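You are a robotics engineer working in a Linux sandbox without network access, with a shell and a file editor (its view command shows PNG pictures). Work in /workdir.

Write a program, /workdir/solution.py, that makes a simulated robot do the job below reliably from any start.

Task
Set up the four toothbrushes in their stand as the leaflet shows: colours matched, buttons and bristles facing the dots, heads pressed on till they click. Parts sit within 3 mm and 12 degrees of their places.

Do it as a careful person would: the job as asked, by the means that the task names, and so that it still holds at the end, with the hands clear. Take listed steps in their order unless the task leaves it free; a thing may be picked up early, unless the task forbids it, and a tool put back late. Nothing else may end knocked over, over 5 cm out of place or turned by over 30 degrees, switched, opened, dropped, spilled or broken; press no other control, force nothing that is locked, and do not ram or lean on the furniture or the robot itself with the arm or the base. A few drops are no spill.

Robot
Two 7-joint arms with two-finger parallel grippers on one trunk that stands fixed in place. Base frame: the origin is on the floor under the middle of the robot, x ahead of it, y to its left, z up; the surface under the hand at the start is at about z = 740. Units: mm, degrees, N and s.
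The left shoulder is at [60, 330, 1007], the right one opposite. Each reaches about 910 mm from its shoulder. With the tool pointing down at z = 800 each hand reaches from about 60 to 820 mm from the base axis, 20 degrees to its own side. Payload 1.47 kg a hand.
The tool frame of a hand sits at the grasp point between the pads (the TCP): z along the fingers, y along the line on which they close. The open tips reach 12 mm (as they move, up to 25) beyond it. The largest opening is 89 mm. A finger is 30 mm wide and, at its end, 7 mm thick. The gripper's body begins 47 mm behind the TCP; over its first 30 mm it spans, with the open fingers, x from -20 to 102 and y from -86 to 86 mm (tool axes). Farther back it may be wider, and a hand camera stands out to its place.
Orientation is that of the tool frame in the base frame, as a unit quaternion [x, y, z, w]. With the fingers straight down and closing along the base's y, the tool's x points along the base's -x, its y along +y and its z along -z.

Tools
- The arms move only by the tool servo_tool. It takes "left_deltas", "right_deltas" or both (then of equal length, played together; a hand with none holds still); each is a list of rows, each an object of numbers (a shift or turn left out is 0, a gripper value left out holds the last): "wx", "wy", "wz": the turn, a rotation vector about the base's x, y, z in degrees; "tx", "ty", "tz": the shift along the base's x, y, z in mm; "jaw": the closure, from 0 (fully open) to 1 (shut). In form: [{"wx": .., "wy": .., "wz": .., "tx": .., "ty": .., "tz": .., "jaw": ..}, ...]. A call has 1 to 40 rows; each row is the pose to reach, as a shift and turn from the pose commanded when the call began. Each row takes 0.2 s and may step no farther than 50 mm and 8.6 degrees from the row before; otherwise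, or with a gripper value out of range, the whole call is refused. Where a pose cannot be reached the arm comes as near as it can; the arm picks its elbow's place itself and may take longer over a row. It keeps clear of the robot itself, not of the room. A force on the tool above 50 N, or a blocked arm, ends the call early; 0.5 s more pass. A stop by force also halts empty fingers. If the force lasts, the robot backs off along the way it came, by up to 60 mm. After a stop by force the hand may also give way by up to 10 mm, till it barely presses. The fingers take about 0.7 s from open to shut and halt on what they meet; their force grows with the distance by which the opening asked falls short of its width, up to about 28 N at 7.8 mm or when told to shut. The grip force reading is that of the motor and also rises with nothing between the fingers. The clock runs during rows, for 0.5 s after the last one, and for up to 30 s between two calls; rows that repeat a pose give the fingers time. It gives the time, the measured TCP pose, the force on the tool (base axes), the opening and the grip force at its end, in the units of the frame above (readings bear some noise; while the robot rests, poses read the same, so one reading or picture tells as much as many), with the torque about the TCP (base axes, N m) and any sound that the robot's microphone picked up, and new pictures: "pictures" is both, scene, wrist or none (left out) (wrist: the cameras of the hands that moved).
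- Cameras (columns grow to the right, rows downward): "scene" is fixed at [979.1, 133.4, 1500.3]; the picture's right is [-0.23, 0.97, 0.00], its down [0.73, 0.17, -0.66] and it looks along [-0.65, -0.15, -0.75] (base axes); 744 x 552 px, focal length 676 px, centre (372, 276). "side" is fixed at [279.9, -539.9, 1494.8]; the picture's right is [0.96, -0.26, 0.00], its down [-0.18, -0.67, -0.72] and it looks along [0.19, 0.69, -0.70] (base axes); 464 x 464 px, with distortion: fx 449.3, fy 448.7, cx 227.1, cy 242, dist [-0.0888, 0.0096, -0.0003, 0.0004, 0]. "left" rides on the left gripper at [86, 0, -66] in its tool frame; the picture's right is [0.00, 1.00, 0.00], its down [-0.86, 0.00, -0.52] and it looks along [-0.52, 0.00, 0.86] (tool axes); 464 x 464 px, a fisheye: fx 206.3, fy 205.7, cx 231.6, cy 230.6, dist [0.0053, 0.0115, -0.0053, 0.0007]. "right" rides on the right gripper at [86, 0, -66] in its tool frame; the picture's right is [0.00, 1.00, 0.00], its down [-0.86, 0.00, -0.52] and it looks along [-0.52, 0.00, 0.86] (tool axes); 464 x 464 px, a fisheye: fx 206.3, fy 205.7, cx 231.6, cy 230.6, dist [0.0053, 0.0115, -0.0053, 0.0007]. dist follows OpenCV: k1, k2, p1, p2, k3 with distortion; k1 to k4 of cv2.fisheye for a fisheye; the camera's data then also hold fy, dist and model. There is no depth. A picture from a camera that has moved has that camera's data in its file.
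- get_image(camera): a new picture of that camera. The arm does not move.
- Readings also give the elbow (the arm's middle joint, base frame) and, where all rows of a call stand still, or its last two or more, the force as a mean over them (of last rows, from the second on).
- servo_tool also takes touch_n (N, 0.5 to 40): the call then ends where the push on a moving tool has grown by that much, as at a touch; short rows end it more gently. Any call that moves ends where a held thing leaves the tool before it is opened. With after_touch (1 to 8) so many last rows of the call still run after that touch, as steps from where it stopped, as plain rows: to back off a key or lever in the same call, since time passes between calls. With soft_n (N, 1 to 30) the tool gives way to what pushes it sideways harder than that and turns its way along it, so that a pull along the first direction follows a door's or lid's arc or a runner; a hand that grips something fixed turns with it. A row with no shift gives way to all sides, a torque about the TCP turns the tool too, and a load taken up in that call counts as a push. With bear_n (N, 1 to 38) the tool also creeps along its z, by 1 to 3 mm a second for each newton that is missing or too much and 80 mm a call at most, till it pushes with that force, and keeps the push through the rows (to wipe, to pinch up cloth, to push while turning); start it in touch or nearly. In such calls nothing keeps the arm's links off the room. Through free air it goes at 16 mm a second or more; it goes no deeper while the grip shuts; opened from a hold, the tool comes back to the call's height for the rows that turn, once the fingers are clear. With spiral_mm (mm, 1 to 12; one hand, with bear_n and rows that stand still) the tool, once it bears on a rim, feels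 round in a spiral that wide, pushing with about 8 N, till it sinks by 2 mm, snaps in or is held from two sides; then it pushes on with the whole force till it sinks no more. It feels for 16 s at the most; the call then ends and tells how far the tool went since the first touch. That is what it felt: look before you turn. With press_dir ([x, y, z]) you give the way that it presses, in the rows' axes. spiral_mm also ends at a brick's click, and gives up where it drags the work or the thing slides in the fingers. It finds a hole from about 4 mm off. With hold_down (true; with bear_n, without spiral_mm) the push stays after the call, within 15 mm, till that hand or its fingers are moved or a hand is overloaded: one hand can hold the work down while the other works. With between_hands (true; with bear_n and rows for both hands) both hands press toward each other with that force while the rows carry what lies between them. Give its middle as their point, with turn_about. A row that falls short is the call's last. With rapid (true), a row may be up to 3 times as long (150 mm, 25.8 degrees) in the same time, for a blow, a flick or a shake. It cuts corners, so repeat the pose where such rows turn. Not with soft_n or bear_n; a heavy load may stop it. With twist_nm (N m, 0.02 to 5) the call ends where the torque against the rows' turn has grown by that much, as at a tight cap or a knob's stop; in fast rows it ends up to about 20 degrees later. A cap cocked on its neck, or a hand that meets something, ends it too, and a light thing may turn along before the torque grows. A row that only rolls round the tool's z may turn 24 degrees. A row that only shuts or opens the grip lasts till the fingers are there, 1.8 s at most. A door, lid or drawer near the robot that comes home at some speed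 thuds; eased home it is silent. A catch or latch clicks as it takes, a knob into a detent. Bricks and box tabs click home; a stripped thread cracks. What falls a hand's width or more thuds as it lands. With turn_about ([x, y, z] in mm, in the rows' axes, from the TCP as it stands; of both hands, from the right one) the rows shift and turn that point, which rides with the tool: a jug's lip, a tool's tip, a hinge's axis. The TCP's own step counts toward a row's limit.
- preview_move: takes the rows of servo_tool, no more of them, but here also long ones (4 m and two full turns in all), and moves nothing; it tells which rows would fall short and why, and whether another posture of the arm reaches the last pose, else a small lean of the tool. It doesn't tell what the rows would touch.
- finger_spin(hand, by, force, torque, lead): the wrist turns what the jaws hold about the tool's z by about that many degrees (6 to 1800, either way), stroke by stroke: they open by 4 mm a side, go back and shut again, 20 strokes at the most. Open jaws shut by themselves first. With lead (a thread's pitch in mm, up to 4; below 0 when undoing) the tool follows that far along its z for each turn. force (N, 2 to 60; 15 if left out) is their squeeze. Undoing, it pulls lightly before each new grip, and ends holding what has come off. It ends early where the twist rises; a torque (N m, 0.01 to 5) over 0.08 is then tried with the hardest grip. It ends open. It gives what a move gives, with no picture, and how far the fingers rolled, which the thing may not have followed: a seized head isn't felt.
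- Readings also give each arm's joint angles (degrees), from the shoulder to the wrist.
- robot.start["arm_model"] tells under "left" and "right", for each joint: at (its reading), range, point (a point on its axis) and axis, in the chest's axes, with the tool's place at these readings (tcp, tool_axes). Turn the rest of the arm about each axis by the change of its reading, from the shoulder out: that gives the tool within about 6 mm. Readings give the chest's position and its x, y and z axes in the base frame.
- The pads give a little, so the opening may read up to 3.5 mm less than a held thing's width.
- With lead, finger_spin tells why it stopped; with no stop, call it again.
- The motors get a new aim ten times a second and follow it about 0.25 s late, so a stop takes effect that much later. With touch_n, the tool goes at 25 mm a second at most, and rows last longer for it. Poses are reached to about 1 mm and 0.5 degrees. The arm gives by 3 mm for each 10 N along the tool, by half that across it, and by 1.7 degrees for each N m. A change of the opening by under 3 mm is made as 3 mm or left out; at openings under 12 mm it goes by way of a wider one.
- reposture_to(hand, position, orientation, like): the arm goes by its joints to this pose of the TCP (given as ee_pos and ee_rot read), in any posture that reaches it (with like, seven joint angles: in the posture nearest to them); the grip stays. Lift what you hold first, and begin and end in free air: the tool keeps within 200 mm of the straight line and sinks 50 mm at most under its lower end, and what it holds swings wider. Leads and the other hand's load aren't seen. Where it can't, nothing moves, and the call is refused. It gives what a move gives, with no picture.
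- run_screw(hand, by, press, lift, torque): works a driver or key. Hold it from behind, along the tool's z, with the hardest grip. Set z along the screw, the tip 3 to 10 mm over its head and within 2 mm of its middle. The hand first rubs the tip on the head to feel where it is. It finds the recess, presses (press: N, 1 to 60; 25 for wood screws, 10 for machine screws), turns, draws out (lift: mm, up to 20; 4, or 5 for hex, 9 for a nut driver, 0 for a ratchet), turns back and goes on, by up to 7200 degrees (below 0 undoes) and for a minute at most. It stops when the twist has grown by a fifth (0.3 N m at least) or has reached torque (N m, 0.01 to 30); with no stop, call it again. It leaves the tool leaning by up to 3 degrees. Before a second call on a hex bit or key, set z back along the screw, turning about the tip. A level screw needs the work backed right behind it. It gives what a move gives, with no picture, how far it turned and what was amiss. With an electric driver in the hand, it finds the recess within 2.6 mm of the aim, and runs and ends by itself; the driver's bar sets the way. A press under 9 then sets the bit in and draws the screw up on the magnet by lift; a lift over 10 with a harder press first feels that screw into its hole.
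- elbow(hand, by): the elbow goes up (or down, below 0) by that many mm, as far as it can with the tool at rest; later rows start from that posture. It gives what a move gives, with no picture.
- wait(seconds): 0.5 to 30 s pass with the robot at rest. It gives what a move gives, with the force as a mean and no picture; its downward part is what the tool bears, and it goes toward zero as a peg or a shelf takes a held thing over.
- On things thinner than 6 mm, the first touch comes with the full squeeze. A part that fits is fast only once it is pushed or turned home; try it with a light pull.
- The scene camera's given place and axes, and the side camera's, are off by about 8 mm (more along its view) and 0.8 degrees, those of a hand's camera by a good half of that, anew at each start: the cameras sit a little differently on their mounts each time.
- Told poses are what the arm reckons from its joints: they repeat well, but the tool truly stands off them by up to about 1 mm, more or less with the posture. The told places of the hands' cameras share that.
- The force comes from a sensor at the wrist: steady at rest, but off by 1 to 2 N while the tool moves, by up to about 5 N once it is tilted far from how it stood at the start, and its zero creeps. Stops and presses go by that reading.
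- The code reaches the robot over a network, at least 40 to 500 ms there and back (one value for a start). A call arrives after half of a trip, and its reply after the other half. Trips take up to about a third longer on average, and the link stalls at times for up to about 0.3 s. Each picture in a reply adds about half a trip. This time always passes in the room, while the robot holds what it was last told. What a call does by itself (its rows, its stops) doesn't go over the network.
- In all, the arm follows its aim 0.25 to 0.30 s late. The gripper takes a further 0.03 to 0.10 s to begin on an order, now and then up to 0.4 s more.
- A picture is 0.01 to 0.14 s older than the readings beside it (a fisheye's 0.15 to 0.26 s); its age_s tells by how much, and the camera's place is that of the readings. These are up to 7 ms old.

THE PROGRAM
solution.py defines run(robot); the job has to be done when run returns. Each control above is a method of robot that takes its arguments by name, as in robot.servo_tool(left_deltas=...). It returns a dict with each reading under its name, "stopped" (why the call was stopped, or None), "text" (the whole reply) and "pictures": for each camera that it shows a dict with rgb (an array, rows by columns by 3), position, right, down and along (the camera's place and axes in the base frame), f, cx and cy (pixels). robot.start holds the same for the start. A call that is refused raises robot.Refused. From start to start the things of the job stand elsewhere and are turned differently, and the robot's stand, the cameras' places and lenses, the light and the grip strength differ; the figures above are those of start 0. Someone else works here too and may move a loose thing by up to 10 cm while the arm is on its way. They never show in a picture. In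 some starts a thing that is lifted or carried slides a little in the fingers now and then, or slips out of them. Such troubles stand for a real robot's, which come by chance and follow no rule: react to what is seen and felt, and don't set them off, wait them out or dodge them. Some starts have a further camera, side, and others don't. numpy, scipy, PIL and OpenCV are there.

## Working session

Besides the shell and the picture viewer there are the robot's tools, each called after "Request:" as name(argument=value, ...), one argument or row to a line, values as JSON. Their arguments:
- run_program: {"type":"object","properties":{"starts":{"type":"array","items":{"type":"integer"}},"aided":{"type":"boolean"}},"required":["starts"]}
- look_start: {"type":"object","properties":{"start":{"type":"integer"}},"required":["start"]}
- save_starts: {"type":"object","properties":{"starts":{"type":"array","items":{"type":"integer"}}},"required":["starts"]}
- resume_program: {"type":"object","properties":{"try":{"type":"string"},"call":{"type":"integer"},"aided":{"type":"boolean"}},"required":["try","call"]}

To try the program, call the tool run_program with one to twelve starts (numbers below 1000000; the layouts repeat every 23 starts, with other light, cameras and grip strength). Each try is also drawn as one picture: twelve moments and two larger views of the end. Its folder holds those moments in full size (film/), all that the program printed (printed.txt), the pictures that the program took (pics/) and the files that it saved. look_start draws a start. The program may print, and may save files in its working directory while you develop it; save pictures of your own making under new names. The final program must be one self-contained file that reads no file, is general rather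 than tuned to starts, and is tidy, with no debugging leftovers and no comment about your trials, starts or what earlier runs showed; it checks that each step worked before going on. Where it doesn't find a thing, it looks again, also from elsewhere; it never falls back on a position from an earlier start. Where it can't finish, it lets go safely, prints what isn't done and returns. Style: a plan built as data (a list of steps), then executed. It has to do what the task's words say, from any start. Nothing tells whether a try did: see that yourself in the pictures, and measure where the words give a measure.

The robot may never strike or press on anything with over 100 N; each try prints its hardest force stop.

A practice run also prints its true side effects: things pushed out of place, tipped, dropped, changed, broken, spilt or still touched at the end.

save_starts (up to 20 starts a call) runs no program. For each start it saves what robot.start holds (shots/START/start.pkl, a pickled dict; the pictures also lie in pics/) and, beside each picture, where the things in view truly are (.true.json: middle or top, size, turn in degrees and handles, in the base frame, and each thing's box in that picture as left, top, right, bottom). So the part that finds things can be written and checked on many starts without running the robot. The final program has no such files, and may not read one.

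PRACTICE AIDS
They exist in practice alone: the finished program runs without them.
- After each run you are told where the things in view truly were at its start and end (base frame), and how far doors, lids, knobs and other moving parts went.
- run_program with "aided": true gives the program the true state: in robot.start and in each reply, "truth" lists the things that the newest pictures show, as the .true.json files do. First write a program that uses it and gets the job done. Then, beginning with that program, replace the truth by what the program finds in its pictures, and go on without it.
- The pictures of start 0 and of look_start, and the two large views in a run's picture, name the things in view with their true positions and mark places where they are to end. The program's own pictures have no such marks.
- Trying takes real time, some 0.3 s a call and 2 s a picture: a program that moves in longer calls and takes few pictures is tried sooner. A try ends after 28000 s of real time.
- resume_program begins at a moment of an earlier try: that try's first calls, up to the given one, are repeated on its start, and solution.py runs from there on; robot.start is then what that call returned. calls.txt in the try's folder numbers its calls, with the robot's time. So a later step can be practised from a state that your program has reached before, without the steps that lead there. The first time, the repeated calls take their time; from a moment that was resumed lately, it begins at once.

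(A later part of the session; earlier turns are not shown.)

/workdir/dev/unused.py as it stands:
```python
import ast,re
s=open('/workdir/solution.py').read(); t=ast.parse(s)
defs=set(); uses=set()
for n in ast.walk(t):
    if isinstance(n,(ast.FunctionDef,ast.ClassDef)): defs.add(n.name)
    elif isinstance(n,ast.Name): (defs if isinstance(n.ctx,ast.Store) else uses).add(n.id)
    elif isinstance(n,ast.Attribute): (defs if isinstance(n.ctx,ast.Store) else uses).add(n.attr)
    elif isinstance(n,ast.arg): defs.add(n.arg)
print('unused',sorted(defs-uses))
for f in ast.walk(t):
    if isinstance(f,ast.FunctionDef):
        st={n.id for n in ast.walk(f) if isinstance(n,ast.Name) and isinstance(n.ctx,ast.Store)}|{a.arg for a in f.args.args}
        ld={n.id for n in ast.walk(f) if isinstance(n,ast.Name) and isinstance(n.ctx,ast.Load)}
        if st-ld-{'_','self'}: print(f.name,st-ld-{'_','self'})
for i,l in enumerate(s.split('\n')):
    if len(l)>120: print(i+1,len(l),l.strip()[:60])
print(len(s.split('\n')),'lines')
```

View /workdir/v/b.png

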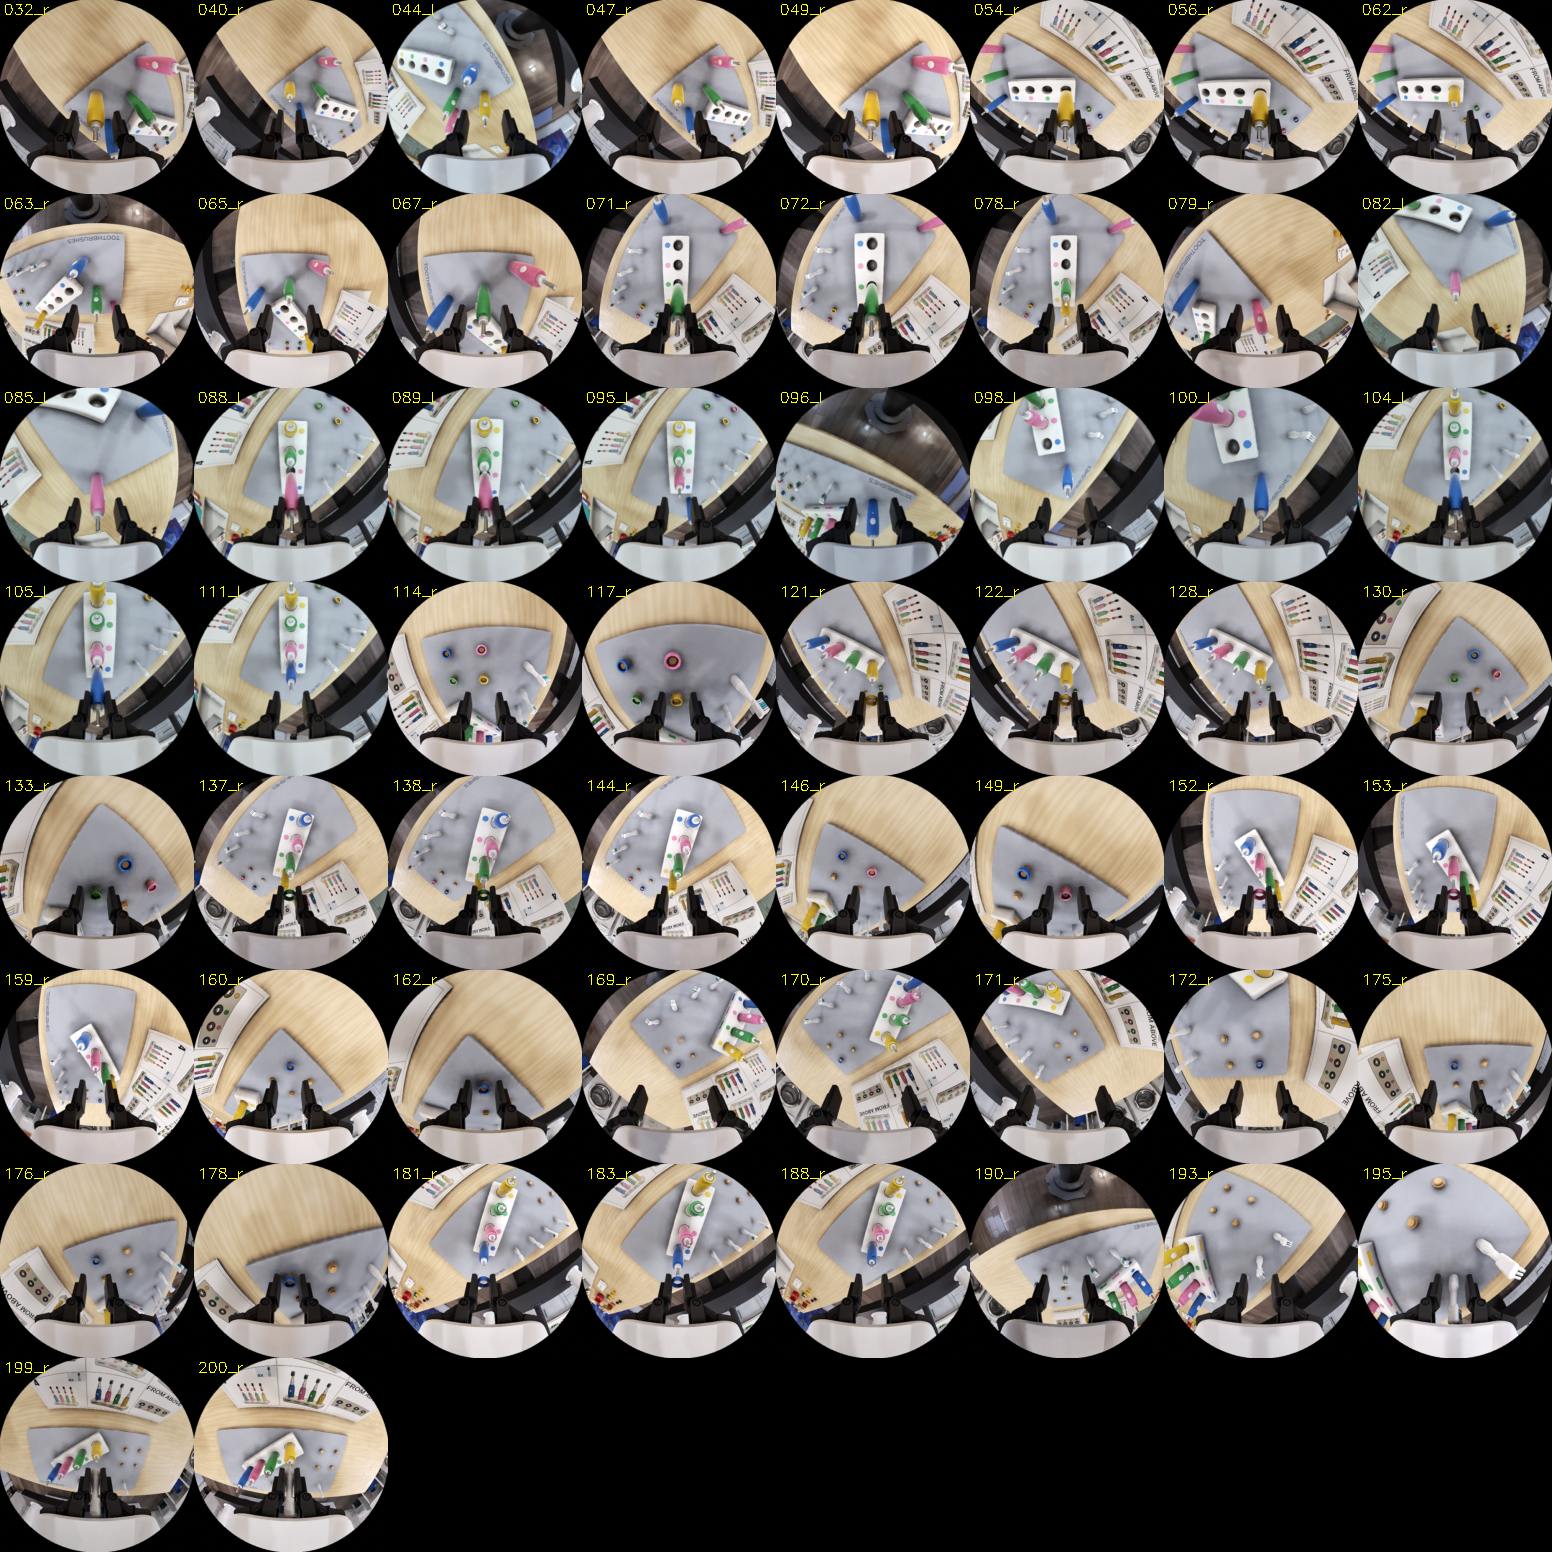

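View /workdir/v/a.png

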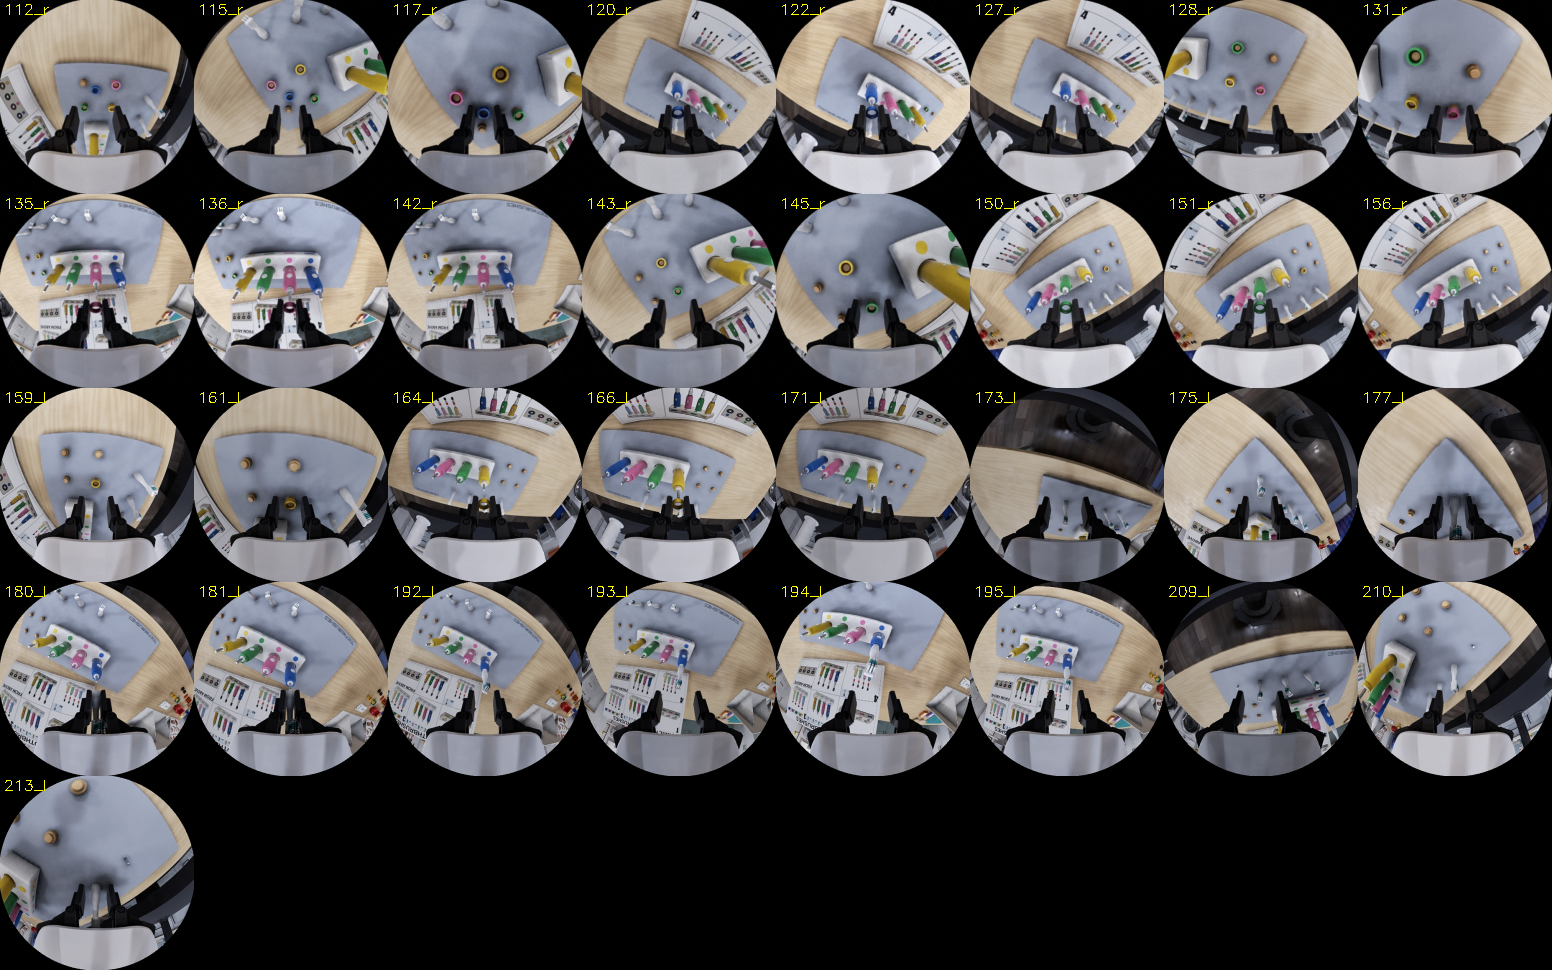

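View /workdir/runs/032_start106/film.png

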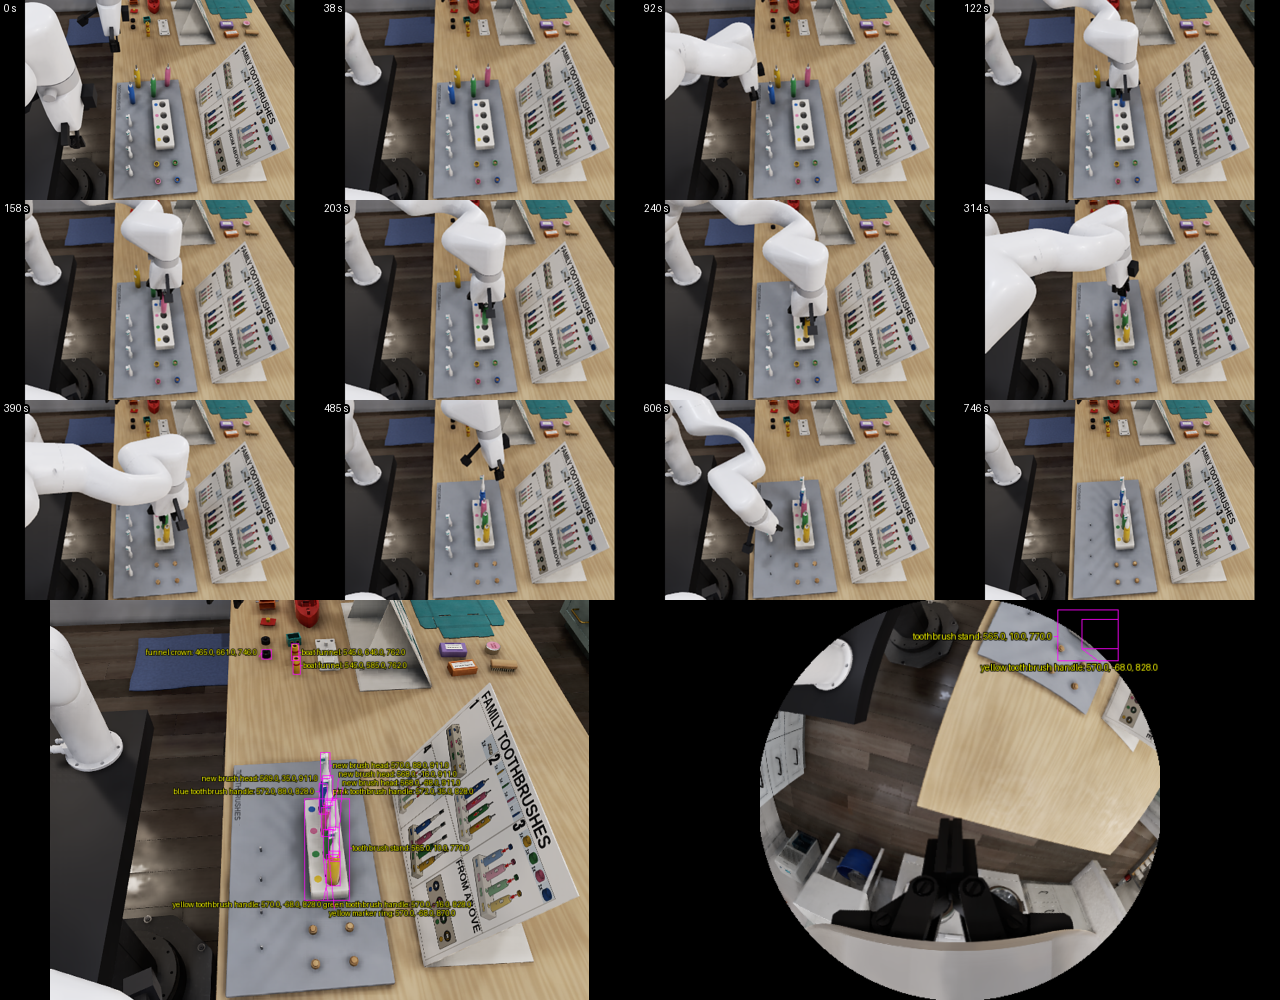

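```bash
cd /workdir && sed -n 1,32p solution.py; echo ...; grep -nE "^import|^from|open\(|pickle|truth|imwrite|imread|sleep|TODO|debug|print\(" solution.py; grep -niE "trial|earlier run|start [0-9]|practice" solution.py; python3 dev/unused.py | head; grep -h "not done" runs/032_*/printed.txt | wc -l; md5sum solution.py
```

```text
"""Set up four toothbrushes in their stand: handles first, then marker rings, then brush heads.

The hands' cameras are calibrated on the stand's dots. The stand and the parts are located by
fitting drawings of their shapes to the pictures, and measured again before each grasp and each
insertion. make_plan lists the steps and Job.carry_out works through them; a step counts as done
only once it has been seen or felt to be. A part that has slipped or been moved is searched for.

Lengths are in mm, angles in degrees, forces in N. A pose is a 4 x 4 matrix in the base frame.
A part's own frame has its origin in the middle of its foot, z along its axis and x out of its
front (button, bristles). The stand's frame lies in the middle of its top, x toward the dots.
"""
import contextlib
import functools
import itertools
from collections import namedtuple

import cv2
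import numpy as np
from scipy.optimize import least_squares
from scipy.spatial.transform import Rotation


class Mishap(Exception):
    """Something has gone otherwise than planned; the step may be tried again."""


class Blocked(Mishap):
    """An arm has not got to where it was sent."""


class OutOfSight(Mishap):
    """No camera gets a view of a place."""
...
12:import contextlib
13:import functools
14:import itertools
15:from collections import namedtuple
17:import cv2
18:import numpy as np
19:from scipy.optimize import least_squares
20:from scipy.spatial.transform import Rotation
1922:                print('trouble:', mishap)
1964:        print('not done: anything, as the stand was not found')
1967:            print('not done:', step.action, step.kind.__name__.lower(), job.scene.colours[step.slot])
unused ['_', '__init__', '__str__', 'click', 'face', 'put', 'run']
shows {'views'}
1968 lines
0
be743168e414c505f681a1420a8acf5c  solution.py
```

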